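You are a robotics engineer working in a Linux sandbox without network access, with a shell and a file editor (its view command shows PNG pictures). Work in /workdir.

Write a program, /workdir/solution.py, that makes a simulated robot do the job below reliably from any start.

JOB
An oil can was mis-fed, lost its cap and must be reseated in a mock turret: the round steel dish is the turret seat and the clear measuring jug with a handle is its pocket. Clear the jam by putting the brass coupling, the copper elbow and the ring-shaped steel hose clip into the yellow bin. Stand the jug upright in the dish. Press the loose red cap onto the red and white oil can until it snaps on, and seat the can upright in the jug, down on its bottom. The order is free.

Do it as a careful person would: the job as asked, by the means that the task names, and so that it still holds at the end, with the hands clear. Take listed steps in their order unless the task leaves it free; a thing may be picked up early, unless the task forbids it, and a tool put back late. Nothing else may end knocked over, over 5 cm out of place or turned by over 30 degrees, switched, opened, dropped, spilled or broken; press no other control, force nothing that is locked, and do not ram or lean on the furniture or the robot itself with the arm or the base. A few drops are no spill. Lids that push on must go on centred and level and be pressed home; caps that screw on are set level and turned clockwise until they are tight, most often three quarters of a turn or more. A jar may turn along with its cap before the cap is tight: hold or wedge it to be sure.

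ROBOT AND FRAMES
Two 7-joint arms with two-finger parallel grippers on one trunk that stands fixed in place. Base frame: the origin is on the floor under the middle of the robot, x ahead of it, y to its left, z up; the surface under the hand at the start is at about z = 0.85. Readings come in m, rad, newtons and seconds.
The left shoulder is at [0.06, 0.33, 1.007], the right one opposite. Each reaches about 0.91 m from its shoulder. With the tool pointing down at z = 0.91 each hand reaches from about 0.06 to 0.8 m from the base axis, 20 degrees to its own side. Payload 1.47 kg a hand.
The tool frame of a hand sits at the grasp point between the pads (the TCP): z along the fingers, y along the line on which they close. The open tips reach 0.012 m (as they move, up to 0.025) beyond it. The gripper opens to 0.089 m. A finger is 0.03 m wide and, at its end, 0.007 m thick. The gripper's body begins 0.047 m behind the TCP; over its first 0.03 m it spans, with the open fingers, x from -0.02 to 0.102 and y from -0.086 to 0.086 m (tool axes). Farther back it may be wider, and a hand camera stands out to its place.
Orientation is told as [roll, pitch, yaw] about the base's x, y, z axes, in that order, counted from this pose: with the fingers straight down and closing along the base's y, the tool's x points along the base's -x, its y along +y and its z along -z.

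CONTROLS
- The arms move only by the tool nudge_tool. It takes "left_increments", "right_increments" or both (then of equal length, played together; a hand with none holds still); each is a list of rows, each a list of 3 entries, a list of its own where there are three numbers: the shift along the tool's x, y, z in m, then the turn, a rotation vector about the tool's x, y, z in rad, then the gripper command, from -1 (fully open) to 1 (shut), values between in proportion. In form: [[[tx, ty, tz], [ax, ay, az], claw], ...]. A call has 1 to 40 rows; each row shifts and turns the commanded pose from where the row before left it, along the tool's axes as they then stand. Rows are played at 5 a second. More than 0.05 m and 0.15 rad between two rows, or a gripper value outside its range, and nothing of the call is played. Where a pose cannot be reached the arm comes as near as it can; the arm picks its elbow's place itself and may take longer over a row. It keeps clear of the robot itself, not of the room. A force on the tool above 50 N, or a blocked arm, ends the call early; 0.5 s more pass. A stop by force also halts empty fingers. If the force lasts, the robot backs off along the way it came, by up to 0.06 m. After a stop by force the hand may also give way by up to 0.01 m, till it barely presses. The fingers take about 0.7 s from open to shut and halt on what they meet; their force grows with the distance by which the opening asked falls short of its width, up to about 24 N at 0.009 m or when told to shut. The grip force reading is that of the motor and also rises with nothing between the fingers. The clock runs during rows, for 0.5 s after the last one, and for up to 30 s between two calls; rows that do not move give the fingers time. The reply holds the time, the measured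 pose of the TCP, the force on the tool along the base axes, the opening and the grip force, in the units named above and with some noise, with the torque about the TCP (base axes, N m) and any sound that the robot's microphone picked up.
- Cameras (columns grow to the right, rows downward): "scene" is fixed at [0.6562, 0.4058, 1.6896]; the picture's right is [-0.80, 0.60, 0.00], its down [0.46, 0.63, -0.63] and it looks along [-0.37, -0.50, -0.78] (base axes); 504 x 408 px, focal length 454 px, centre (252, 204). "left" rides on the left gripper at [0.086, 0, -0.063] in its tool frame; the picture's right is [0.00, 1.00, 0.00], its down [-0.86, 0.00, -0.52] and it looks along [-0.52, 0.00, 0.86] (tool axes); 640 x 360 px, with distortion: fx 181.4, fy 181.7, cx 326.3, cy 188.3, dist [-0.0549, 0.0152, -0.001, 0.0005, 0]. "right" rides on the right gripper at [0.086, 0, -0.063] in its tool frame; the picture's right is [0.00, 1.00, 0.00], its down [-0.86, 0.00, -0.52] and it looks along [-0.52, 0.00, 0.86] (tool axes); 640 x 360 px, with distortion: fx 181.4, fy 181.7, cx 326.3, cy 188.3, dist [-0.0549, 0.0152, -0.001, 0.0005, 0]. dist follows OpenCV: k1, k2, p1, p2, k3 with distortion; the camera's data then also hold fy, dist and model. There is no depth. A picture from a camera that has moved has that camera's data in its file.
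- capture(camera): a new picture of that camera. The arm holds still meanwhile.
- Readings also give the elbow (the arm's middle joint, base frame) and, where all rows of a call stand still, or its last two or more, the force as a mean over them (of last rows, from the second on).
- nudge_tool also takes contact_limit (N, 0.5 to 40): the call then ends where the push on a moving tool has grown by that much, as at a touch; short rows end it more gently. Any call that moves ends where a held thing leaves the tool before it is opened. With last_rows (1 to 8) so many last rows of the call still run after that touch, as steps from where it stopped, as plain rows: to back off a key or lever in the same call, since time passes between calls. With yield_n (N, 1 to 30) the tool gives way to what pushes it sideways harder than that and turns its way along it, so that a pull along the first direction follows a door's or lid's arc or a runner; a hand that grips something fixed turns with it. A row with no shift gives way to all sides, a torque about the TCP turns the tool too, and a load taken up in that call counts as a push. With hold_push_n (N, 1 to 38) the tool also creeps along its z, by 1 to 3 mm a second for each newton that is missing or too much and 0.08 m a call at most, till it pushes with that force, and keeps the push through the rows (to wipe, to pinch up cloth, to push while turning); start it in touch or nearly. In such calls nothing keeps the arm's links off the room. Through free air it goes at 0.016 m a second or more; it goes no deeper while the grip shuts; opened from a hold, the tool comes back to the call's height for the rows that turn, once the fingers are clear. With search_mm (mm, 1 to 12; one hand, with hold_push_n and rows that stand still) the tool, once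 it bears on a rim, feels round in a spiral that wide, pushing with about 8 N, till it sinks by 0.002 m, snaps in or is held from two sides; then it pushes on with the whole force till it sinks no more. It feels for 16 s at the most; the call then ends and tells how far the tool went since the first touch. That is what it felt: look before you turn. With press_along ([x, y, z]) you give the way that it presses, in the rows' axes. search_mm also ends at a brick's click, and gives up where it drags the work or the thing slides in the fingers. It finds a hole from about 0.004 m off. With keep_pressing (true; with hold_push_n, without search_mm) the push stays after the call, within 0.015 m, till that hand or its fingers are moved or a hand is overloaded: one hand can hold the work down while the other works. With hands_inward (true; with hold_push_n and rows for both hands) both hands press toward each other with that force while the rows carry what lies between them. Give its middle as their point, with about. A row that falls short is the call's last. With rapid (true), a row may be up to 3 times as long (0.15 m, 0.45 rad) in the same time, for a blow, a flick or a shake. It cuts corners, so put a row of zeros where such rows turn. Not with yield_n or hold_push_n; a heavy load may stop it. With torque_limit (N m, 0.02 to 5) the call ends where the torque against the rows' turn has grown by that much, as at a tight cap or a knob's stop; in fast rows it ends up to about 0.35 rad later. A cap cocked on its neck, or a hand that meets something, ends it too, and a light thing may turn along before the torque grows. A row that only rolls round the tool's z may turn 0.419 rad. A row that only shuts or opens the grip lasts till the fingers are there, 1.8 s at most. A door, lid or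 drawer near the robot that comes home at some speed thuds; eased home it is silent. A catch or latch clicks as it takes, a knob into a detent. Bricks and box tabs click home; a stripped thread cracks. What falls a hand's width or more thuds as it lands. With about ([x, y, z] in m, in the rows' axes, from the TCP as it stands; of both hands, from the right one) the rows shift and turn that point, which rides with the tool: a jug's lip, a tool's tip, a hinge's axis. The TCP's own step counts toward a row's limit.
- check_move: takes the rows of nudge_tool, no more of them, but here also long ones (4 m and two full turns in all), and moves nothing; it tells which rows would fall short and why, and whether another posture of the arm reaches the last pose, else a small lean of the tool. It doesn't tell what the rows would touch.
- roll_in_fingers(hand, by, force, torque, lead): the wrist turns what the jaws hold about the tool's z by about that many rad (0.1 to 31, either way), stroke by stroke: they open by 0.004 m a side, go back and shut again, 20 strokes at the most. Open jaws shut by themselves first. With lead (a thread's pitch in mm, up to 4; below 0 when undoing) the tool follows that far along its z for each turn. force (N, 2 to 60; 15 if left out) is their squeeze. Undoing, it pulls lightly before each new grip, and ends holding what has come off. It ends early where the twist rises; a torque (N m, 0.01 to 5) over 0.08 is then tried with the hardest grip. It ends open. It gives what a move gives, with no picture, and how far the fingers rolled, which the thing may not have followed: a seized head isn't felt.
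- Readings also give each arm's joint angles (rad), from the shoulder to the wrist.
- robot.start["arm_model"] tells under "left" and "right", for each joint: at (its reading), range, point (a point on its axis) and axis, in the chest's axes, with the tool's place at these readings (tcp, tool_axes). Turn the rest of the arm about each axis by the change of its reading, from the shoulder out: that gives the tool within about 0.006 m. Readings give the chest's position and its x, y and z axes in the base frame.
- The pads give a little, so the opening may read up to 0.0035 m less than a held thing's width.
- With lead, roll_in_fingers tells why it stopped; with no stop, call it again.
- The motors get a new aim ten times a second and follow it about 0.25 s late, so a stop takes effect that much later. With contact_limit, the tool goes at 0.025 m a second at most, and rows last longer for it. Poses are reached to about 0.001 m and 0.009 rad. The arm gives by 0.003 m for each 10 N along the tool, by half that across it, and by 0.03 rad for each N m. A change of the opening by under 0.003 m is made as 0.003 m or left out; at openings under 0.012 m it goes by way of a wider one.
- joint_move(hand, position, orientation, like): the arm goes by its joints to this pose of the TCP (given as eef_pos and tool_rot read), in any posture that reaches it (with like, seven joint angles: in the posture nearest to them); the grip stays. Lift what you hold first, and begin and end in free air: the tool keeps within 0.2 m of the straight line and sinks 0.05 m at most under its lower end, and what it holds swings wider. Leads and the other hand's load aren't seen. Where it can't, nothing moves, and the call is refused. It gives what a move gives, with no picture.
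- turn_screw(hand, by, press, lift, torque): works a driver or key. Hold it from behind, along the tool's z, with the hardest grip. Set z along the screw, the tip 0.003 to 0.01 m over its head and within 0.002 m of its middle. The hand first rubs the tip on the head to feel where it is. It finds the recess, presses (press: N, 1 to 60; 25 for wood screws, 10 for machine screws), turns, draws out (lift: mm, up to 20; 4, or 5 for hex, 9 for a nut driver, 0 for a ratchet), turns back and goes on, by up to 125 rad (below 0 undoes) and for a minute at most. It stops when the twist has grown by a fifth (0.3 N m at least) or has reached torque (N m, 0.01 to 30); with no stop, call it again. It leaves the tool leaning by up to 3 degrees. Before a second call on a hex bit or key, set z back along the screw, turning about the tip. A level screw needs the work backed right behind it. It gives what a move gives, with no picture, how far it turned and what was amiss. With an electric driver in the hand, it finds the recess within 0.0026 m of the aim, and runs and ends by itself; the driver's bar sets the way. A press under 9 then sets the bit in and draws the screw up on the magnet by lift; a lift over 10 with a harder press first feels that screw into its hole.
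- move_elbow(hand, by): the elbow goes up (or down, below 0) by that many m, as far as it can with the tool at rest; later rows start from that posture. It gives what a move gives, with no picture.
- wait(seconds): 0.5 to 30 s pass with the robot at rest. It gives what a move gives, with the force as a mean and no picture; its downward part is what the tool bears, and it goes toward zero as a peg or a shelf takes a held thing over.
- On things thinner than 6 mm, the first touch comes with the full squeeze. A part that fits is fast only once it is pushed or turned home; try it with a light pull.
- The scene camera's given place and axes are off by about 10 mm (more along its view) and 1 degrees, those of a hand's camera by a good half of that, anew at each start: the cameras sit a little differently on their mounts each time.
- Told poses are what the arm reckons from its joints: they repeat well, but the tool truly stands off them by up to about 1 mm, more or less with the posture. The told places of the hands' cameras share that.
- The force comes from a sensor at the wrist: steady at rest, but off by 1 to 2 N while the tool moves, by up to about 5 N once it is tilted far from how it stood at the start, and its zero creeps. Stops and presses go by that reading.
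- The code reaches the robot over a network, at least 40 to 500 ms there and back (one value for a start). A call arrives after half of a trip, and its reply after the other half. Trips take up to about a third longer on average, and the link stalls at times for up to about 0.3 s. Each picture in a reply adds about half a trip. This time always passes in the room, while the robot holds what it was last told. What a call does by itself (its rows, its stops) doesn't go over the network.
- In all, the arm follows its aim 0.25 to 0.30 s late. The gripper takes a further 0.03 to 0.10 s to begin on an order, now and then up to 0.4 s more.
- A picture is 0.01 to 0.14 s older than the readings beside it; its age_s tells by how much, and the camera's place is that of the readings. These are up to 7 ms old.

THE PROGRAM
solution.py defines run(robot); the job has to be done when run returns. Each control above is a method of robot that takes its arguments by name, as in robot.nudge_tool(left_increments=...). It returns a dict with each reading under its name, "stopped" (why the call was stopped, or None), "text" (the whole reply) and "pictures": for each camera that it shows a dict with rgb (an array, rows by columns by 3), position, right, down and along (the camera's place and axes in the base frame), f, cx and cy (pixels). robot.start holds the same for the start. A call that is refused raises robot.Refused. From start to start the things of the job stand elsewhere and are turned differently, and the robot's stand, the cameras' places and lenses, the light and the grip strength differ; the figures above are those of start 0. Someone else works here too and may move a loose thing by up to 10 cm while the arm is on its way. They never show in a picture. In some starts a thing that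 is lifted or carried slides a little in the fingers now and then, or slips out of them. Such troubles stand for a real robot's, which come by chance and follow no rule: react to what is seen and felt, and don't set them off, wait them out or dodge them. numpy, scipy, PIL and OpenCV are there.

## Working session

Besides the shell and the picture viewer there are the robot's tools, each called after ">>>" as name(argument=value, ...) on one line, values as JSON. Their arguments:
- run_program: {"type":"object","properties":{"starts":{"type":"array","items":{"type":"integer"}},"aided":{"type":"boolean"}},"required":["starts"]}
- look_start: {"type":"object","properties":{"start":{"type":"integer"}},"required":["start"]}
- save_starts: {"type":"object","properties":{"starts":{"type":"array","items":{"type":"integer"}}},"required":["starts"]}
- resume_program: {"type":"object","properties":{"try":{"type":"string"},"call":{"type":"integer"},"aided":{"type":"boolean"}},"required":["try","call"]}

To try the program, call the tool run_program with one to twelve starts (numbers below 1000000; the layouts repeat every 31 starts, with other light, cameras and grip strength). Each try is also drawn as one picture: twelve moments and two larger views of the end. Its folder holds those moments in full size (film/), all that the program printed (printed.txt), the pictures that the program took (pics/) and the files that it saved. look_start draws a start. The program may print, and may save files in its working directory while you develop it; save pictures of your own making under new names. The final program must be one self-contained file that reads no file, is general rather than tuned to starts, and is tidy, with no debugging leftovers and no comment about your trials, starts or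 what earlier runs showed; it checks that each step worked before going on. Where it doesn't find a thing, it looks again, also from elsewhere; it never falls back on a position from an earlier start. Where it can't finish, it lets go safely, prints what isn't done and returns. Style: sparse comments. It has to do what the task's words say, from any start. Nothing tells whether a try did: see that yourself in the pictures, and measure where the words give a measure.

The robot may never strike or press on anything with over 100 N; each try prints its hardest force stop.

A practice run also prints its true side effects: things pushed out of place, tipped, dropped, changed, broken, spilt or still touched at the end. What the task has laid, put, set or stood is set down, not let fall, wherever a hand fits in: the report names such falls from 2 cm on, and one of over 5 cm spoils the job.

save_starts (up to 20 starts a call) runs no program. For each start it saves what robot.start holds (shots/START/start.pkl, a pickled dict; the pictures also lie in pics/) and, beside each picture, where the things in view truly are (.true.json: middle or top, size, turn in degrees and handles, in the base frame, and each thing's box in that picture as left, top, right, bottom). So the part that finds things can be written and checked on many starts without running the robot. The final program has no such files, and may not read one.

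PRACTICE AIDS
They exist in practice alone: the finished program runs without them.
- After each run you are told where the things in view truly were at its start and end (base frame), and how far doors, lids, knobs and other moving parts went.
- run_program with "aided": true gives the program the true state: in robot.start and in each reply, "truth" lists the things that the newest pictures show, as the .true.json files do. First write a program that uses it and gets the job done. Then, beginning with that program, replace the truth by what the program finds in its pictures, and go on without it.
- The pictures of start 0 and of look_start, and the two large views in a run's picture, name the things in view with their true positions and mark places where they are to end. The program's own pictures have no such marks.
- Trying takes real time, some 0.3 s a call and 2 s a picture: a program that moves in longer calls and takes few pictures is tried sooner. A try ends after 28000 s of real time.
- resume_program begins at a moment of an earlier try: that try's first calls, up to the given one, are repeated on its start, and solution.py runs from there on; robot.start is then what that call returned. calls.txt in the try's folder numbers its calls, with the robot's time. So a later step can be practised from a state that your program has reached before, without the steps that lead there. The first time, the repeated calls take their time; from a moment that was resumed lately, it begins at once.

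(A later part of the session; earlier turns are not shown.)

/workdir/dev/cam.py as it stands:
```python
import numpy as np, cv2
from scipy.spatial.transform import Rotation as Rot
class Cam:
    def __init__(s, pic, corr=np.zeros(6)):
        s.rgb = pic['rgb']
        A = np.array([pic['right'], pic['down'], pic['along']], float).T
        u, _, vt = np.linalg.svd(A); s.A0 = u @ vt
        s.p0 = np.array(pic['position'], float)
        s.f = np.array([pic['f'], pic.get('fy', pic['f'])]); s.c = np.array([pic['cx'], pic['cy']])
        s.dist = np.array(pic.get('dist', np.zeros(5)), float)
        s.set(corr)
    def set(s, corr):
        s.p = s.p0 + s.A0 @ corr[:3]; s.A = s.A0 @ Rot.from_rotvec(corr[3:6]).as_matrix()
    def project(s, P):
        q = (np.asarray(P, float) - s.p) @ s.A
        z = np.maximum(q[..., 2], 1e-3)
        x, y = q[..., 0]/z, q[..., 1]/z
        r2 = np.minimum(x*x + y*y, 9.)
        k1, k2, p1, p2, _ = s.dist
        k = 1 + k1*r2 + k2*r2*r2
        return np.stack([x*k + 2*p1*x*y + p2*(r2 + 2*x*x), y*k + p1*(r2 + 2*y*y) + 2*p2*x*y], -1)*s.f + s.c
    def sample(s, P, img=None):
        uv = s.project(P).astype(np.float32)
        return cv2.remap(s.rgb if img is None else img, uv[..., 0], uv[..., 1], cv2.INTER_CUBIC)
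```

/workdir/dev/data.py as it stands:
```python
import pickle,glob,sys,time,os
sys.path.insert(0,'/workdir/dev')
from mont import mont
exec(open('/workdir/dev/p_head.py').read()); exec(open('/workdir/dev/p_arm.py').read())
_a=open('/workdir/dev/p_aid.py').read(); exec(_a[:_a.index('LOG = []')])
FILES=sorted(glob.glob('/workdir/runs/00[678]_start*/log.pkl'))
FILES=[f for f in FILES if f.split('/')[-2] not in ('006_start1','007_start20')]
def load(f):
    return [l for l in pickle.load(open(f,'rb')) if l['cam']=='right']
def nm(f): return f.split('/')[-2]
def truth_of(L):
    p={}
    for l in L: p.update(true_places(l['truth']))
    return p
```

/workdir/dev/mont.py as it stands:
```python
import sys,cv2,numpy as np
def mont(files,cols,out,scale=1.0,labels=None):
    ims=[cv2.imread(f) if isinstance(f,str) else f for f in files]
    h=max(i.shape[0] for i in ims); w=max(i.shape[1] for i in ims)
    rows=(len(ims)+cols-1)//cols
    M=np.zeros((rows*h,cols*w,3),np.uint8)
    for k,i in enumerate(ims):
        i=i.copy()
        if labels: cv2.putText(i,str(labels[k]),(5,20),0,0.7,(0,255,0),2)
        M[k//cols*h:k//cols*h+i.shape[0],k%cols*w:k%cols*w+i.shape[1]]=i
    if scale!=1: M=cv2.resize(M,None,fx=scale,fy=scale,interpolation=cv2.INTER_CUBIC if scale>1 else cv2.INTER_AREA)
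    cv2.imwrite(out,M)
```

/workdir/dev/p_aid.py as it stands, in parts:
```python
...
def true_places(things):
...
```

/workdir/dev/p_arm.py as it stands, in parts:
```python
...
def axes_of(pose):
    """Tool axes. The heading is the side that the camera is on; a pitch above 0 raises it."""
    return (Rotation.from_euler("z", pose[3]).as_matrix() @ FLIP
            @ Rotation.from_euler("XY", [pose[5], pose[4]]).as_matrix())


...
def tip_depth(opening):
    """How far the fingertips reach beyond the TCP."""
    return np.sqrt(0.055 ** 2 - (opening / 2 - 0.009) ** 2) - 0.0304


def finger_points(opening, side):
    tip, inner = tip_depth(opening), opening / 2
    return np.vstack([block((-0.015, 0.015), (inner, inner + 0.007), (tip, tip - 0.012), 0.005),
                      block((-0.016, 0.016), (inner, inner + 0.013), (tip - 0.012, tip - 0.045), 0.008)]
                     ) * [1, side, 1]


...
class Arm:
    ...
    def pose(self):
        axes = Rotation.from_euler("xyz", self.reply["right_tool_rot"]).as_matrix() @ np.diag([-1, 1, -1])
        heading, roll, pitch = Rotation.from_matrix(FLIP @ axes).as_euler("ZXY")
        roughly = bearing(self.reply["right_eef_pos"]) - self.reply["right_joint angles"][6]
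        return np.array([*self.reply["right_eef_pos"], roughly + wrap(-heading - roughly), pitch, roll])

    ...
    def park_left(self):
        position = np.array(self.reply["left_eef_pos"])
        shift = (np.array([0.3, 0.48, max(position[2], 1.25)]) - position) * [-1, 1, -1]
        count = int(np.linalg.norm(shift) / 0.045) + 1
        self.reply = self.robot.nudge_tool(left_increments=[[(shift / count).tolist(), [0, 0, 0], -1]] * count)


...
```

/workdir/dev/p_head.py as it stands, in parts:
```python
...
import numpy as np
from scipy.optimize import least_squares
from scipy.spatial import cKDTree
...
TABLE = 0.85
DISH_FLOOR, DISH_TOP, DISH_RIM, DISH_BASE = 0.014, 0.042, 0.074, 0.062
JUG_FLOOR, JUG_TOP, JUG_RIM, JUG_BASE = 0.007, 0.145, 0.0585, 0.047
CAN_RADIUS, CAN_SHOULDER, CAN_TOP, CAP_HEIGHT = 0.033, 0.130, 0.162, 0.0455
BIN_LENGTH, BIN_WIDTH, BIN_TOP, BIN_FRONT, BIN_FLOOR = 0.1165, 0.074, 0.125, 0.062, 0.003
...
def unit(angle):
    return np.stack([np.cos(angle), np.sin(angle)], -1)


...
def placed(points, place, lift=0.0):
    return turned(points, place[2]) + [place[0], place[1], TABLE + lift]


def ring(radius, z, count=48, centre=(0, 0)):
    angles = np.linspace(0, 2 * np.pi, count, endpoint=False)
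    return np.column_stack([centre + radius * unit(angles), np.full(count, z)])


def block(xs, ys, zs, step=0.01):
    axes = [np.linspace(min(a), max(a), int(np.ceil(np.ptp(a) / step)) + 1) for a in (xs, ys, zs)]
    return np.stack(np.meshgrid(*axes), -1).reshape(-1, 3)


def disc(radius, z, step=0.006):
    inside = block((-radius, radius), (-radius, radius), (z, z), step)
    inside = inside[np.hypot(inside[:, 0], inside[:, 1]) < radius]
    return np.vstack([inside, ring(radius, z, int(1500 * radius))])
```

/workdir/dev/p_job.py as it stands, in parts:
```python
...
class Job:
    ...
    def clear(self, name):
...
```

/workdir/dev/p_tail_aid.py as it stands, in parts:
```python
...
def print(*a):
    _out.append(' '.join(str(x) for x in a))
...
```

View /workdir/dev/m1.png

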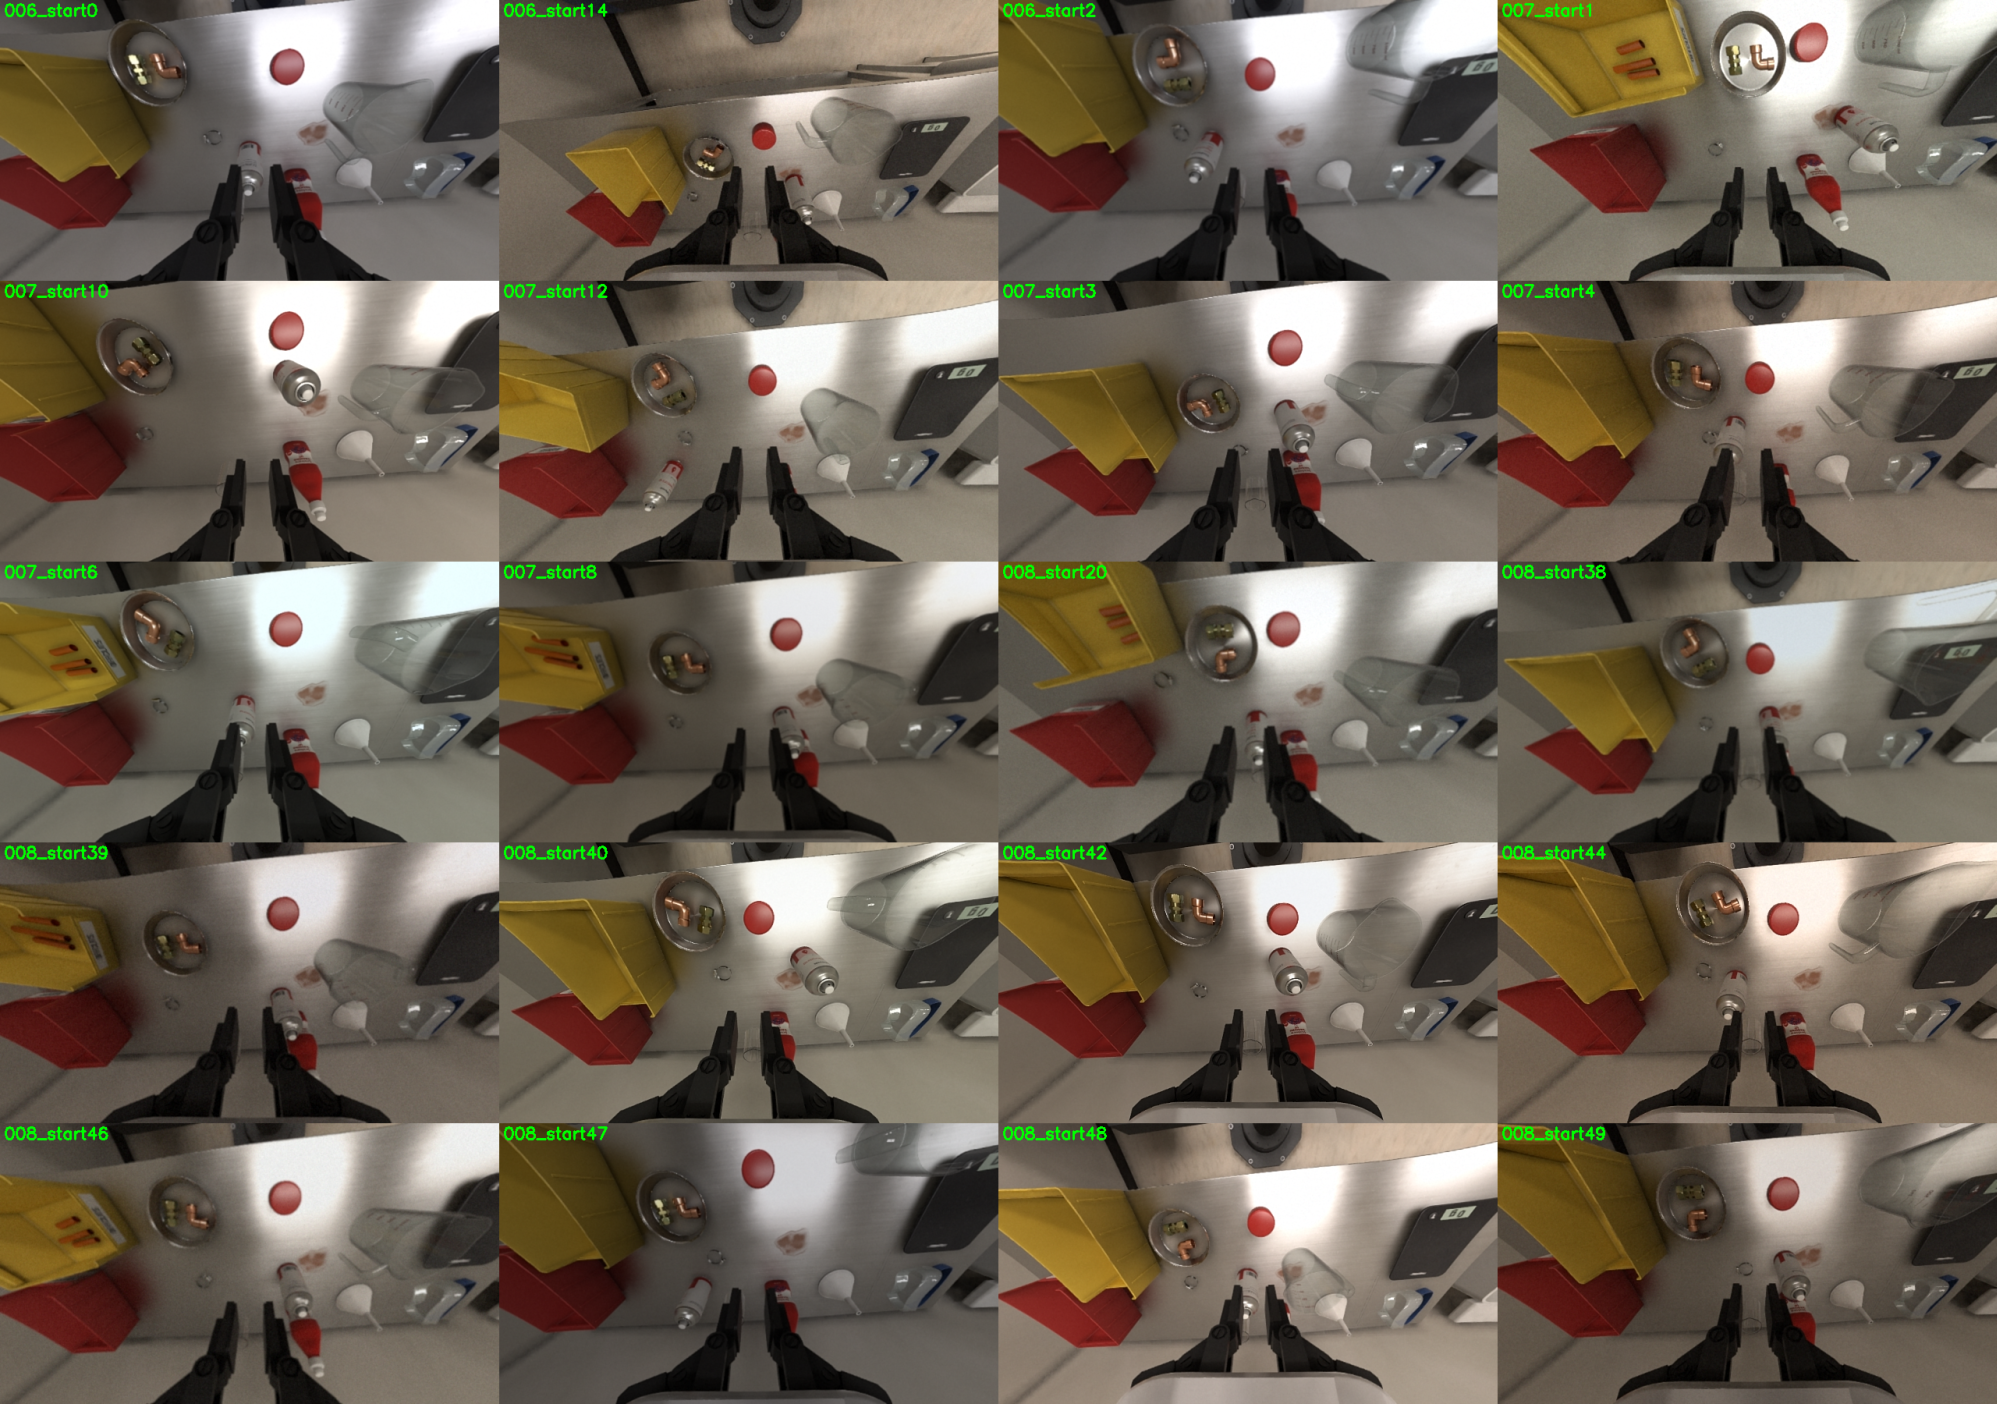

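```bash
cd /workdir/dev; cat > cal1.py <<'EOF'
from data import *
from cam import Cam
from scipy.ndimage import map_coordinates
def cap_pts(x,y,r=0.033,h=0.0455,f=0.0045):
    prof=[(r,0)]+[(r-f+f*np.cos(t),h-f+f*np.sin(t)) for t in np.linspace(0,np.pi/2,5)]
    return np.vstack([ring(q,TABLE+z,72,(x,y)) for q,z in prof])
D=unit(np.linspace(0,2*np.pi,36,endpoint=False))
def field(rgb,mode):
    im=rgb.astype(np.float32)
    if mode=='lin': im=255*(im/255)**2.2
    if mode=='ratio': return cv2.GaussianBlur(200*(im[...,0]-im[...,1])/(im.sum(-1)/1.5+20),(0,0),0.7)
    return cv2.GaussianBlur(im[...,0]-im[...,1],(0,0),0.7)
def measure(c,P,reach):
    uv=c.project(P); e=uv[(uv@D.T).argmax(0)]
    s=np.arange(-reach,reach+.01,0.25)
    q=e[:,None]+s[None,:,None]*D[:,None]
    v=map_coordinates(c.g,[q[...,1],q[...,0]],order=1)
    d=v[:,:-4]-v[:,4:]
    w=np.maximum(d-0.6*d.max(1,keepdims=True),0); off=(w*s[2:-2]).sum(1)/(w.sum(1)+1e-9)
    out=map_coordinates(c.rgb.max(-1),(e+(off+3)[:,None]*D).T[::-1],order=1)
    ok=(d.max(1)>c.thr)&(e[:,0]>8)&(e[:,0]<632)&(e[:,1]>8)&(e[:,1]<352)&(out>50)
    return (e*D).sum(1)+off, ok
def calib(L,idx,mode,xy,fixed=False,shape=()):
    cams=[Cam(L[i]['pic']) for i in idx]
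    for c in cams: c.g=field(c.rgb,mode); c.thr=3 if mode=='lin' else 6
    p=np.array([0,0,0,0,0,0,*xy,0])
    for reach in (14,10,6,4,4):
        for c in cams: c.set(p[:6])
        M=[measure(c,cap_pts(*p[6:8],*shape),reach) for c in cams]
        def res(p):
            o=[]; P=cap_pts(*p[6:8],*shape)
            for c,(m,ok) in zip(cams,M):
                c.set(p[:6]); o.append(((c.project(P)@D.T).max(0)+p[8]-m)[ok])
            return np.concatenate(o+[p[:3]/0.02,p[3:6]/0.03]+([(p[6:8]-xy)/1e-4] if fixed else []))
        r=least_squares(res,p,loss='cauchy',f_scale=reach/12,x_scale=0.01); p=r.x
    return p,np.median(abs(r.fun)),[int(ok.sum()) for _,ok in M]
if __name__=='__main__':
  for mode in sys.argv[1:]:
    E=[]
    for f in FILES:
        L=load(f); xy=truth_of(L[:6])['cap'][:2]
        p,m,n=calib(L,range(6),mode,xy)
        k=[i for i,l in enumerate(L) if l['tag']=='cap'][0]
        p2,m2,n2=calib(L,[*range(6),k],mode,xy)
        p3,m3,n3=calib(L,[*range(6),k,k+1],mode,xy)
        print(nm(f),np.round(p[:3]*1000,1),np.round(np.degrees(p[3:6]),2),'xy',np.round((p[6:8]-xy)*1000,1),'b %.2f res %.2f'%(p[8],m),n,'| d',np.round((p2-p)[:3]*1000,1),np.round((p3-p)[:3]*1000,1),'%.2f'%m3)
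        E.append([*(p[6:8]-xy),*(p2-p)[:3],*(p3-p)[:3]])
    print(mode,np.round(np.mean(E,0)*1000,2),np.round(np.std(E,0)*1000,2))
EOF
time python3 cal1.py rg; python3 cal1.py lin ratio | grep "^lin\|^ratio\|start0\|start49\|start12"
```

```text
006_start0 [-1.9  4.6 14.1] [0.15 0.39 0.46] xy [-0.9  0.6] b -1.11 res 0.19 [0, 36, 31, 30, 13, 14] | d [ 0.5  1.6 -0.1] [0.  1.6 1. ] 0.21
006_start14 [ 3.   0.8 -5.3] [-0.16 -0.4   1.04] xy [ 0.5 -1.1] b -1.18 res 0.15 [5, 36, 36, 16, 35, 19] | d [-1.   0.2 -0.5] [-1.1  0.2 -0.7] 0.20
006_start2 [-1.6  1.9 -0.4] [ 0.13  0.54 -0.36] xy [-1.2  0. ] b -1.15 res 0.13 [0, 36, 29, 26, 19, 21] | d [0.9 0.2 0.1] [ 1.2 -0.3  1.4] 0.17
007_start1 [-1.3 -1.5 -7.4] [-0.77 -0.05  0.22] xy [-0.3 -0.3] b -0.99 res 0.10 [0, 27, 36, 32, 23, 19] | d [-0.7  0.4 -0.2] [-0.2  0.1 -0. ] 0.13
007_start10 [-4.5 -6.7 -2.8] [0.2  0.51 0.18] xy [ 0.3 -0.2] b -1.04 res 0.12 [0, 36, 32, 32, 0, 25] | d [ 2.2 -1.3 -0.2] [ 1.4 -0.9  1.1] 0.20
007_start12 [-3.   7.5  0.6] [1.37 0.4  0.42] xy [-0.2 -0.1] b -1.04 res 0.13 [0, 36, 36, 32, 27, 6] | d [ 2.3 -3.1 -0.1] [ 2.3 -3.1 -0.1] 0.18
007_start3 [-2.1  4.2 14. ] [0.11 0.2  0.89] xy [-1.1  0.2] b -1.03 res 0.15 [0, 36, 36, 33, 18, 15] | d [ 0.4 -1.6 -1.2] [ 0.5 -1.5 -0.2] 0.18
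007_start4 [ 0.9  6.2 12. ] [0.66 0.19 0.09] xy [-0.2 -0.4] b -0.94 res 0.14 [0, 36, 30, 29, 24, 12] | d [ 2.5 -3.4  0.1] [ 2.5 -3.4  0.1] 0.16
007_start6 [2.  6.9 5.4] [ 0.09 -0.1   0.04] xy [-0.6  1.8] b -1.02 res 0.16 [0, 36, 36, 32, 23, 16] | d [-1.2 -0.8 -1.1] [-0.9 -0.8 -0.3] 0.20
007_start8 [-4.6 -0.7 -4.2] [-0.72  0.13  0.23] xy [0.4 0.3] b -1.40 res 0.18 [0, 36, 36, 28, 13, 10] | d [ 1.6  0.9 -0. ] [ 1.5  0.9 -0.3] 0.19
008_start20 [-1.4  5.7 12.6] [0.23 0.75 0.47] xy [-0.   0.4] b -1.32 res 0.18 [0, 36, 34, 27, 18, 11] | d [ 3.1 -2.2 -0.9] [ 3.1 -2.2 -0.9] 0.18
008_start38 [-1.9  4.1  1.6] [-0.21  0.64  0.18] xy [-0.  -0.6] b -1.19 res 0.15 [0, 36, 33, 25, 29, 6] | d [ 0.9 -1.4 -0.1] [ 1.1 -1.4  0.2] 0.15
008_start39 [-0.6  4.6  1.2] [0.26 0.83 0.36] xy [-0.4  0.4] b -1.35 res 0.14 [0, 36, 32, 27, 13, 15] | d [ 3.5 -0.2  0.1] [ 3.  -0.4  0.2] 0.21
008_start40 [ 1.6 -0.7 -3.4] [-0.32  0.81 -0.28] xy [-0.8  0.6] b -0.89 res 0.14 [0, 36, 35, 25, 21, 22] | d [ 0.6 -2.  -0.7] [ 1.2 -2.4 -0.4] 0.17
008_start42 [ -4.1  -1.2 -10.3] [0.08 0.36 0.14] xy [ 0.5 -0.6] b -1.10 res 0.13 [0, 36, 32, 17, 9, 18] | d [ 1.5  1.3 -0.4] [ 1.6  1.7 -0. ] 0.15
008_start44 [ 8.8 -2.8 -5.7] [ 0.03 -1.4  -0.77] xy [-0.4  1.4] b -1.33 res 0.18 [0, 36, 36, 25, 15, 17] | d [-9.9  2.8 -3.1] [-10.    2.8  -2.6] 0.13
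008_start46 [ 1.4 -5.7  6.4] [ 0.28 -0.09  0.74] xy [-1.1  0.7] b -1.40 res 0.16 [0, 36, 36, 36, 22, 21] | d [3.  0.6 0.4] [3.  0.6 0.4] 0.21
008_start47 [-0.6  3.4 -3. ] [-0.1   0.78  0.08] xy [-0.2  0.8] b -1.03 res 0.15 [0, 36, 25, 26, 11, 22] | d [-1.1 -2.2 -1.1] [-1.1 -2.2 -1.1] 0.16
008_start48 [-1.9  7.5 -9.4] [ 0.62 -0.1   0.85] xy [-0.7 -1.2] b -0.93 res 0.18 [0, 36, 36, 33, 25, 13] | d [ 0.7 -1.1 -0.7] [ 0.9 -1.2 -0.2] 0.21
008_start49 [-1.4  2.9 -4. ] [-0.53  0.49 -0.33] xy [-0.4  1.1] b -1.27 res 0.15 [0, 36, 34, 25, 11, 14] | d [-2.9  4.3  0.2] [-2.7  4.2  1.2] 0.17
rg [-0.33  0.2   0.34 -0.36 -0.48  0.36 -0.39 -0.06] [0.52 0.76 2.85 1.9  0.75 2.82 1.91 0.87]
006_start0 [  2.5 -10.5  18.6] [-1.06 -0.39 -0.1 ] xy [-4.1  0.6] b -2.03 res 0.21 [0, 36, 25, 22, 15, 12] | d [-2.8 19.1  2.8] [-2.8 19.1  2.8] 0.22
007_start12 [ 52.2 -40.4  41.3] [-4.11 -8.7  -1.95] xy [-0.9  4.6] b -3.17 res 0.13 [0, 36, 24, 14, 25, 9] | d [-54.8  43.5 -37.6] [-54.8  43.5 -37.6] 0.21
008_start49 [ 10.8 -20.7   8.3] [-2.34 -1.22 -1.4 ] xy [-3.1  2.6] b -3.14 res 0.26 [0, 35, 23, 22, 17, 9] | d [-13.9  31.3   2.4] [-13.9  31.3   2.4] 0.20
lin [ -3.41   1.21 -23.16  26.67  -8.45 -23.25  26.04 -10.55] [ 3.69  3.01 25.19 21.1  13.34 25.44 20.43 12.51]
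006_start0 [-3.8  6.1 13.8] [0.31 0.66 0.55] xy [-0.5  0.2] b -1.26 res 0.21 [0, 36, 36, 32, 27, 18] | d [ 2.4 -0.2 -0.5] [ 2.2 -0.3 -0.3] 0.22
007_start12 [-4.1  8.9 -0.4] [1.5  0.58 0.45] xy [-0.  -0.3] b -1.12 res 0.15 [0, 36, 36, 32, 36, 12] | d [ 3.6 -5.  -0.1] [ 5.1 -5.6  1.5] 0.20
008_start49 [-5.3  7.2 -4.7] [-0.12  1.   -0.11] xy [0.7 0.6] b -1.08 res 0.15 [0, 36, 36, 31, 25, 19] | d [ 0.9 -0.6 -0.3] [ 1.1 -0.9  0.5] 0.20
ratio [ 0.11 -0.    2.16 -2.05 -0.25  2.38 -2.25  0.27] [0.65 0.76 1.47 1.39 0.6  1.71 1.47 0.88]
real	0m28.436s
user	0m28.430s
sys	0m0.124s
```

```bash
cd /workdir/dev; cat > mkcal.py <<'EOF'
from cal1 import *
C=pickle.load(open('cals.pkl','rb')) if os.path.exists('cals.pkl') else {}
for f in FILES:
    if nm(f) in C: continue
    L=load(f); xy=truth_of(L[:6])['cap'][:2]
    k=[i for i,l in enumerate(L) if l['tag']=='cap'][0]
    C[nm(f)]=calib(L,[*range(6),k],'rg',xy)[0][:6]
pickle.dump(C,open('cals.pkl','wb'))
EOF
python3 mkcal.py; cat > col.py <<'EOF'
from data import *
from cam import Cam
C=pickle.load(open('cals.pkl','rb'))
def balance(rgb):
    rgb=rgb.astype(np.float32); top=rgb.max(-1)
    grey=rgb[(rgb.min(-1)>0.65*top)&(top>60)&(top<235)]
    return rgb/np.median(grey/grey.mean(1,keepdims=True),0)
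ims=[]
for f in FILES:
    L=load(f)
    for tag,n in (('elbow','elbow'),):
        l=[l for l in L if l['tag']==tag][0]; c=Cam(l['pic'],C[nm(f)]); p=true_places(l['truth'])
        g=np.arange(-0.08,0.08,0.0007); P=np.stack(np.broadcast_arrays(g[None,:],-g[:,None],0.027),-1)
        b=np.clip(balance(c.rgb),0,255).astype(np.uint8)
        ims.append(np.ascontiguousarray(c.sample(placed(P,p['dish']),b)[...,::-1]))
mont(ims,7,'m1.png',1.2)
EOF
python3 col.py
```

```text
(no output)
```

View /workdir/dev/m1.png

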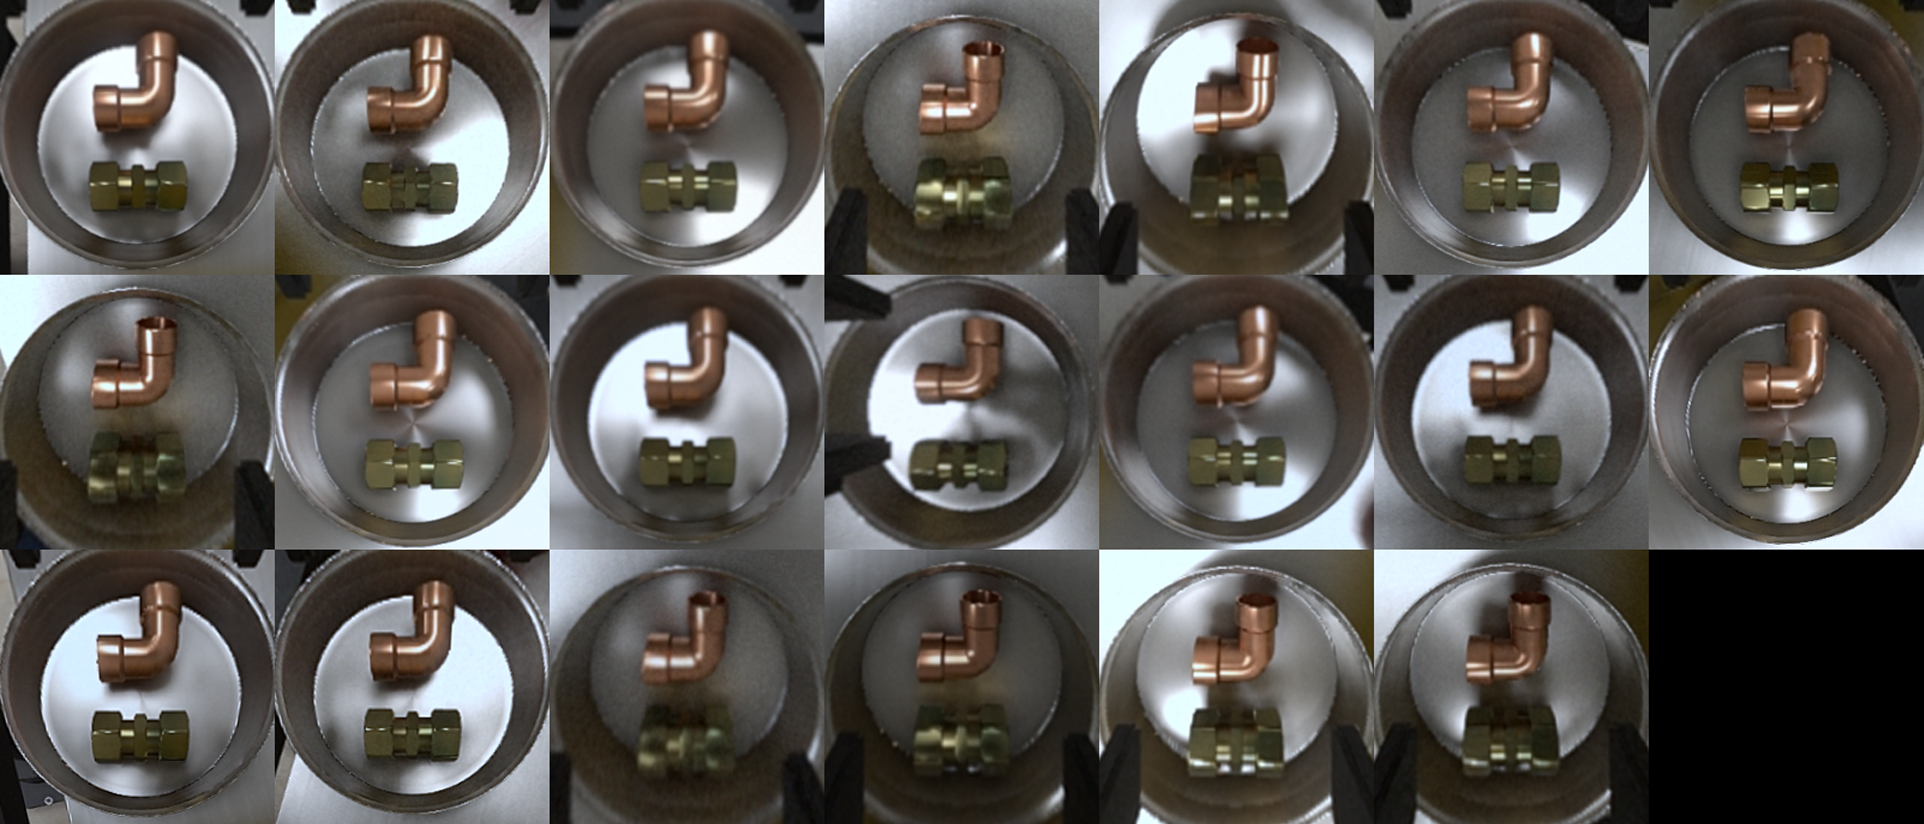

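```bash
cd /workdir/dev; cat > col2.py <<'EOF'
exec(open('col.py').read().split('ims=[]')[0])
S={}
def add(n,c,b,P):
    uv=c.project(P); ok=(uv>2).all(1)&(uv<[637,357]).all(1)
    v=b[uv[ok,1].round().astype(int),uv[ok,0].round().astype(int)]
    S.setdefault(n,[]).append(v)
for f in FILES:
    L=load(f)
    for l in L:
        c=Cam(l['pic'],C[nm(f)]); p=true_places(l['truth']); b=cv2.cvtColor(cv2.blur(balance(c.rgb).astype(np.float32),(3,3)),cv2.COLOR_RGB2HSV)
        if l['tag']=='elbow':
            add('elbow',c,b,placed(np.vstack([block((0.005,0.033),(-0.007,0.007),[0.027],0.002),block((-0.007,0.007),(0.005,0.033),[0.027],0.002)]),p['elbow']))
            add('dishwall',c,b,placed(ring(0.068,0.028),p['dish']))
        if l['tag'] in('elbow','coupling'): add('coupling',c,b,placed(block((-0.023,0.023),(-0.008,0.008),[0.027],0.002),p['coupling']))
        if l is L[1] and 'cap' in p: add('cap',c,b,placed(disc(0.028,0.04),p['cap']))
        if l['tag']=='cap': add('cap near',c,b,placed(disc(0.028,0.03),p['cap']))
        if l is L[0] and 'bin' in p:
            add('bin',c,b,placed(block((-0.1,0.1),(-0.06,0.06),[0.06]),p['bin']))
for n,v in S.items():
    v=np.vstack(v); h=(v[:,0]+180)%360-180
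    q=[2,10,25,50,75,90,98]
    print(n.ljust(9),'H',np.percentile(h,q).round(),'S',np.percentile(v[:,1],q).round(2),'V',np.percentile(v[:,2],q).round())
EOF
python3 col2.py
```

```text
bin       H [21. 34. 45. 46. 46. 47. 48.] S [0.52 0.61 0.67 0.71 0.76 0.79 0.86] V [ 60.  79.  91. 107. 125. 143. 161.]
cap       H [-14. -11.  -6.  -3.  -0.   1.   2.] S [0.24 0.28 0.36 0.49 0.61 0.67 0.71] V [104. 117. 128. 142. 160. 175. 188.]
elbow     H [ 5. 20. 21. 22. 23. 25. 33.] S [0.05 0.18 0.33 0.44 0.48 0.54 0.65] V [ 65.  84.  99. 120. 156. 197. 226.]
dishwall  H [-141.   10.   20.   27.   36.   39.   47.] S [0.01 0.04 0.09 0.2  0.31 0.38 0.44] V [ 34.  44.  52.  61.  73.  90. 152.]
coupling  H [40. 46. 49. 52. 58. 64. 80.] S [0.11 0.24 0.31 0.37 0.45 0.56 0.75] V [ 31.  43.  54.  68.  86. 122. 216.]
cap near  H [-7. -2.  1.  2.  2.  3.  4.] S [0.28 0.49 0.62 0.71 0.74 0.77 0.79] V [ 58.  82.  93. 106. 122. 136. 151.]
```

```bash
cd /workdir/dev; cat > p_see.py <<'EOF'


# ---------------------------------------------------------------- seeing

# Hue, its spread and the least saturation.
COLOURS = {"red": (-2, 10, 0.25), "copper": (22, 8, 0.2), "brass": (56, 11, 0.15), "yellow": (46, 8, 0.5)}


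def circle(radius):
    return radius * np.exp(2j * np.pi * np.arange(int(12000 * radius)) / int(12000 * radius))


def path(*corners):
    """A line through corners given in mm. Points of a plane are complex numbers."""
    return np.concatenate([np.linspace(a, b, int(2 * abs(b - a)) + 1, endpoint=False)
                           for a, b in zip(corners, corners[1:])]) / 1000


def direction(line):
    return np.exp(1j * np.angle(np.gradient(line)))


def patch(colour, z, line, margin):
    """A coloured shape with an anticlockwise outline."""
    inward = 1j * margin * direction(line)
    return [(colour, z, np.concatenate([line + inward, line + 2.5 * inward]), 1.0), (colour, z, line - inward, -1.0)]


ELBOW_OUTLINE = path(36.5 - 12.5j, 36.5 + 12.5j, 12.5 + 12.5j, 12.5 + 36.5j, -12.5 + 36.5j, -11 + 8j, -6 - 2j, -2 - 6j, 8 - 11j, 36.5 - 12.5j)
COUPLING_OUTLINE = path(26 - 14.5j, 26 + 14.5j, 10 + 14.5j, 9 + 11j, -9 + 11j, -10 + 14.5j, -26 + 14.5j,
                        -26 - 14.5j, -10 - 14.5j, -9 - 11j, 9 - 11j, 10 - 14.5j, 26 - 14.5j)
BIN_RIM = path(116.5 + 74j, -116.5 + 74j, -116.5 - 74j, 116.5 - 74j)

# What a thing looks like, as level lines: edge or colour, height, line, weight.
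SHAPES = {
    "dish": [("edge", DISH_TOP, circle(DISH_RIM), 1.0), ("edge", DISH_FLOOR, circle(DISH_BASE), 0.7)],
    "cap": patch("red", 0.03, circle(CAN_RADIUS + 0.002), 0.009),
    "can": [("edge", CAN_SHOULDER, circle(0.0325), 1.0), ("edge", 0.143, circle(0.0165), 0.7),
            ("edge", CAN_TOP, circle(0.008), 0.4), ("edge", 0.001, circle(CAN_RADIUS), 0.5)],
    "clip": [("edge", 0.011, circle(0.0205), 1.0), ("edge", 0.001, circle(0.0205), 1.0)],
    "jug": [("edge", JUG_TOP, circle(JUG_RIM), 1.0), ("edge", 0.003, circle(JUG_BASE), 1.0)],
    "beaker": [("edge", 0.095, circle(0.035), 1.0), ("edge", 0.002, circle(0.034), 0.5)],
    "elbow": [("edge", 0.0125, ELBOW_OUTLINE, 1.0), *patch("copper", 0.0125, ELBOW_OUTLINE, 0.004)],
    "coupling": [("edge", 0.0135, COUPLING_OUTLINE, 1.0), *patch("brass", 0.0135, COUPLING_OUTLINE, 0.004)],
    "bin": [("edge", BIN_TOP, BIN_RIM, 1.0), ("yellow", BIN_TOP - 0.004, 0.96 * BIN_RIM, 1.0),
            ("yellow", BIN_FRONT - 0.004, path(112 - 68j, 112 + 68j), 0.3), ("yellow", 0.005, 0.9 * BIN_RIM, 0.5)],
}


class View:
    """A picture of the hand camera. The mount is the error in its told place and axes."""

    def __init__(self, picture, mount, hand):
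        self.picture, self.hand = picture, hand
        rgb = picture["rgb"].astype(np.float32)
        top = rgb.max(-1)
        grey = rgb[(rgb.min(-1) > 0.65 * top) & (top > 50) & (top < 235)]
        rgb = cv2.GaussianBlur(rgb / np.median(grey / grey.mean(1, keepdims=True), 0), (0, 0), 0.7)
        hue, saturation, self.brightness = cv2.split(cv2.cvtColor(rgb, cv2.COLOR_RGB2HSV))
        self.redness = rgb[..., 0] - rgb[..., 1]
        self.fields = {name: np.exp(-(((hue - middle + 180) % 360 - 180) / spread) ** 4)
                       * np.clip((saturation - least) / 0.15, 0, 1) * np.clip(self.brightness / 20 - 1, 0, 1) * 2 - 1
                       for name, (middle, spread, least) in COLOURS.items()}
        slope = np.stack(np.gradient(rgb.mean(-1))[::-1], -1)
        energy = (slope ** 2).sum(-1)
        self.fields["edge"] = slope / np.sqrt(cv2.GaussianBlur(energy, (0, 0), 3) + 2 * np.median(energy))[..., None]
        self.remount(mount)
        self.mask_hand()

    def remount(self, mount):
        told = Rotation.from_matrix(np.array([self.picture[axis] for axis in ("right", "down", "along")]).T)
        self.position = self.picture["position"] + told.apply(mount[:3])
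        self.axes = (told * Rotation.from_rotvec(mount[3:6])).as_matrix()

    def project(self, points):
        x, y, z = np.moveaxis((points - self.position.astype(points.dtype)) @ self.axes.astype(points.dtype), -1, 0)
        x, y = np.clip(x / np.maximum(z, 1e-3), -3, 3), np.clip(y / np.maximum(z, 1e-3), -3, 3)
        k1, k2, p1, p2 = map(float, self.picture["dist"][:4])
        r2 = x * x + y * y
        radial = 1 + k1 * r2 + k2 * r2 * r2 + 2 * p1 * y + 2 * p2 * x
        return np.stack([(x * radial + p2 * r2) * self.picture["f"] + self.picture["cx"],
                         (y * radial + p1 * r2) * self.picture["fy"] + self.picture["cy"]], -1)

    def mask_hand(self):
        self.clear = np.zeros(self.brightness.shape, np.float32)
        self.clear[3:-3, 3:-3] = 1
        for points in self.hand:
            cv2.fillConvexPoly(self.clear, cv2.convexHull(self.project(points).astype(np.int32)), 0)
        self.clear = cv2.erode(self.clear, np.ones((7, 7)))

    def flat(self, kind, points):
        """A field laid out on a level grid, and its weight. Edges come as doubled angles."""
        pixels = self.project(points)
        rays = points - self.position.astype(np.float32)
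        weight = cv2.remap(self.clear, pixels, None, cv2.INTER_NEAREST) * rays[..., 2] ** 2 / (rays ** 2).sum(-1)
        values = cv2.remap(self.fields[kind], pixels, None, cv2.INTER_LINEAR)
        if kind == "edge":
            along_x, along_y = ((values * change).sum(-1) for change in np.gradient(pixels, axis=(0, 1)))
            values = (along_x + 1j * along_y) ** 2 / (along_x ** 2 + along_y ** 2 + 1e-9) * (values ** 2).sum(-1)
        return values * weight, weight


def fused(views, kind, xs, ys, z):
    points = np.stack(np.broadcast_arrays(xs[:, None], ys, TABLE + z), -1).astype(np.float32)
    values, weights = map(sum, zip(*(view.flat(kind, points) for view in views)))
    return values / (weights + 0.05 * len(views))


def match(shape, views, centre, reach, cell, turns, lift=0.0):
    """How well the shape fits at each point of a grid, with the best of the turns."""
    half = int(max(abs(line).max() for _, _, line, _ in shape) / cell) + 2
    counts = np.broadcast_to(np.rint(np.divide(reach, cell)).astype(int), 2)
    xs, ys = (middle + cell * np.arange(-count - half, count + half + 1) for middle, count in zip(centre, counts))
    size = fft.next_fast_len(len(xs)), fft.next_fast_len(len(ys))
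    spectra = {layer: fft.fft2(gaussian_filter(fused(views, layer[0], xs, ys, layer[1] + lift), 0.8), size)
               for layer in {layer[:2] for layer in shape}}
    scores = []
    for turn in turns:
        total = 0
        for layer, spectrum in spectra.items():
            kernel = np.zeros((2 * half + 1, 2 * half + 1), np.complex64)
            for kind, _, line, weight in (entry for entry in shape if entry[:2] == layer):
                line = line * np.exp(1j * turn) / cell
                cells = np.rint([line.real, line.imag]).astype(int) + half
                np.add.at(kernel, tuple(cells), weight / len(line) * (-direction(line) ** 2 if kind == "edge" else 1))
            total = total + spectrum * fft.fft2(kernel, size).conj()
        scores.append(fft.ifft2(total).real[:2 * counts[0] + 1, :2 * counts[1] + 1])
    places = np.stack(np.broadcast_arrays(xs[half:-half, None], ys[half:-half], np.take(turns, np.argmax(scores, 0))), -1)
    return np.max(scores, 0) / sum(abs(entry[3]) for entry in shape), places


def peaks(scores, places, count, apart=0.02):
    found, scores = [], scores.copy()
    for _ in range(count):
        best = np.unravel_index(scores.argmax(), scores.shape)
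        found.append((scores[best], places[best]))
        scores[np.linalg.norm(places[..., :2] - places[best][:2], axis=-1) < apart] = -9
    return found


def hand_outline(pose, opening, load):
    """Convex pieces of the hand and its load, which hide what is behind them."""
    tip, inner = tip_depth(opening), opening / 2
    pieces = [block((-0.021, 0.021), (-0.055, 0.055), (-0.045, -0.05), 0.02), *load]
    for side in (-1, 1):
        link = block((-0.016, 0.016), (inner + 0.004, inner + 0.022), (tip - 0.032, tip - 0.05), 0.02)
        pieces += [finger_points(opening, side), np.vstack([link, link + [0, 0.036, -0.024]]) * [1, side, 1]]
    return [piece @ axes_of(pose).T + pose[:3] for piece in pieces]
EOF
sed -i 's/^from scipy.optimize import least_squares/from scipy import fft\nfrom scipy.ndimage import gaussian_filter, map_coordinates\nfrom scipy.optimize import least_squares/' p_head.py
cat >> data.py <<'EOF'
exec(open('/workdir/dev/p_see.py').read())
CAL=pickle.load(open('/workdir/dev/cals.pkl','rb'))
def pose_of(l):
    a=Arm.__new__(Arm); a.reply=l['r']; return a.pose
def view_of(l,mount,load=()):
    return View(l['pic'],mount,hand_outline(pose_of(l),l['r']['right_width'],load))
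EOF
cat > t1.py <<'EOF'
from data import *
ims=[]
for f in FILES[1::5]:
    L=load(f)
    for i in (1,6,12):
        v=view_of(L[i],CAL[nm(f)]); im=L[i]['pic']['rgb'][...,::-1].copy()
        cs,_=cv2.findContours((v.clear>0).astype(np.uint8),cv2.RETR_LIST,cv2.CHAIN_APPROX_NONE); cv2.drawContours(im,cs,-1,(0,255,0),1); ims.append(im)
mont(ims,3,'m1.png')
EOF
python3 t1.py
```

```text
(no output)
```

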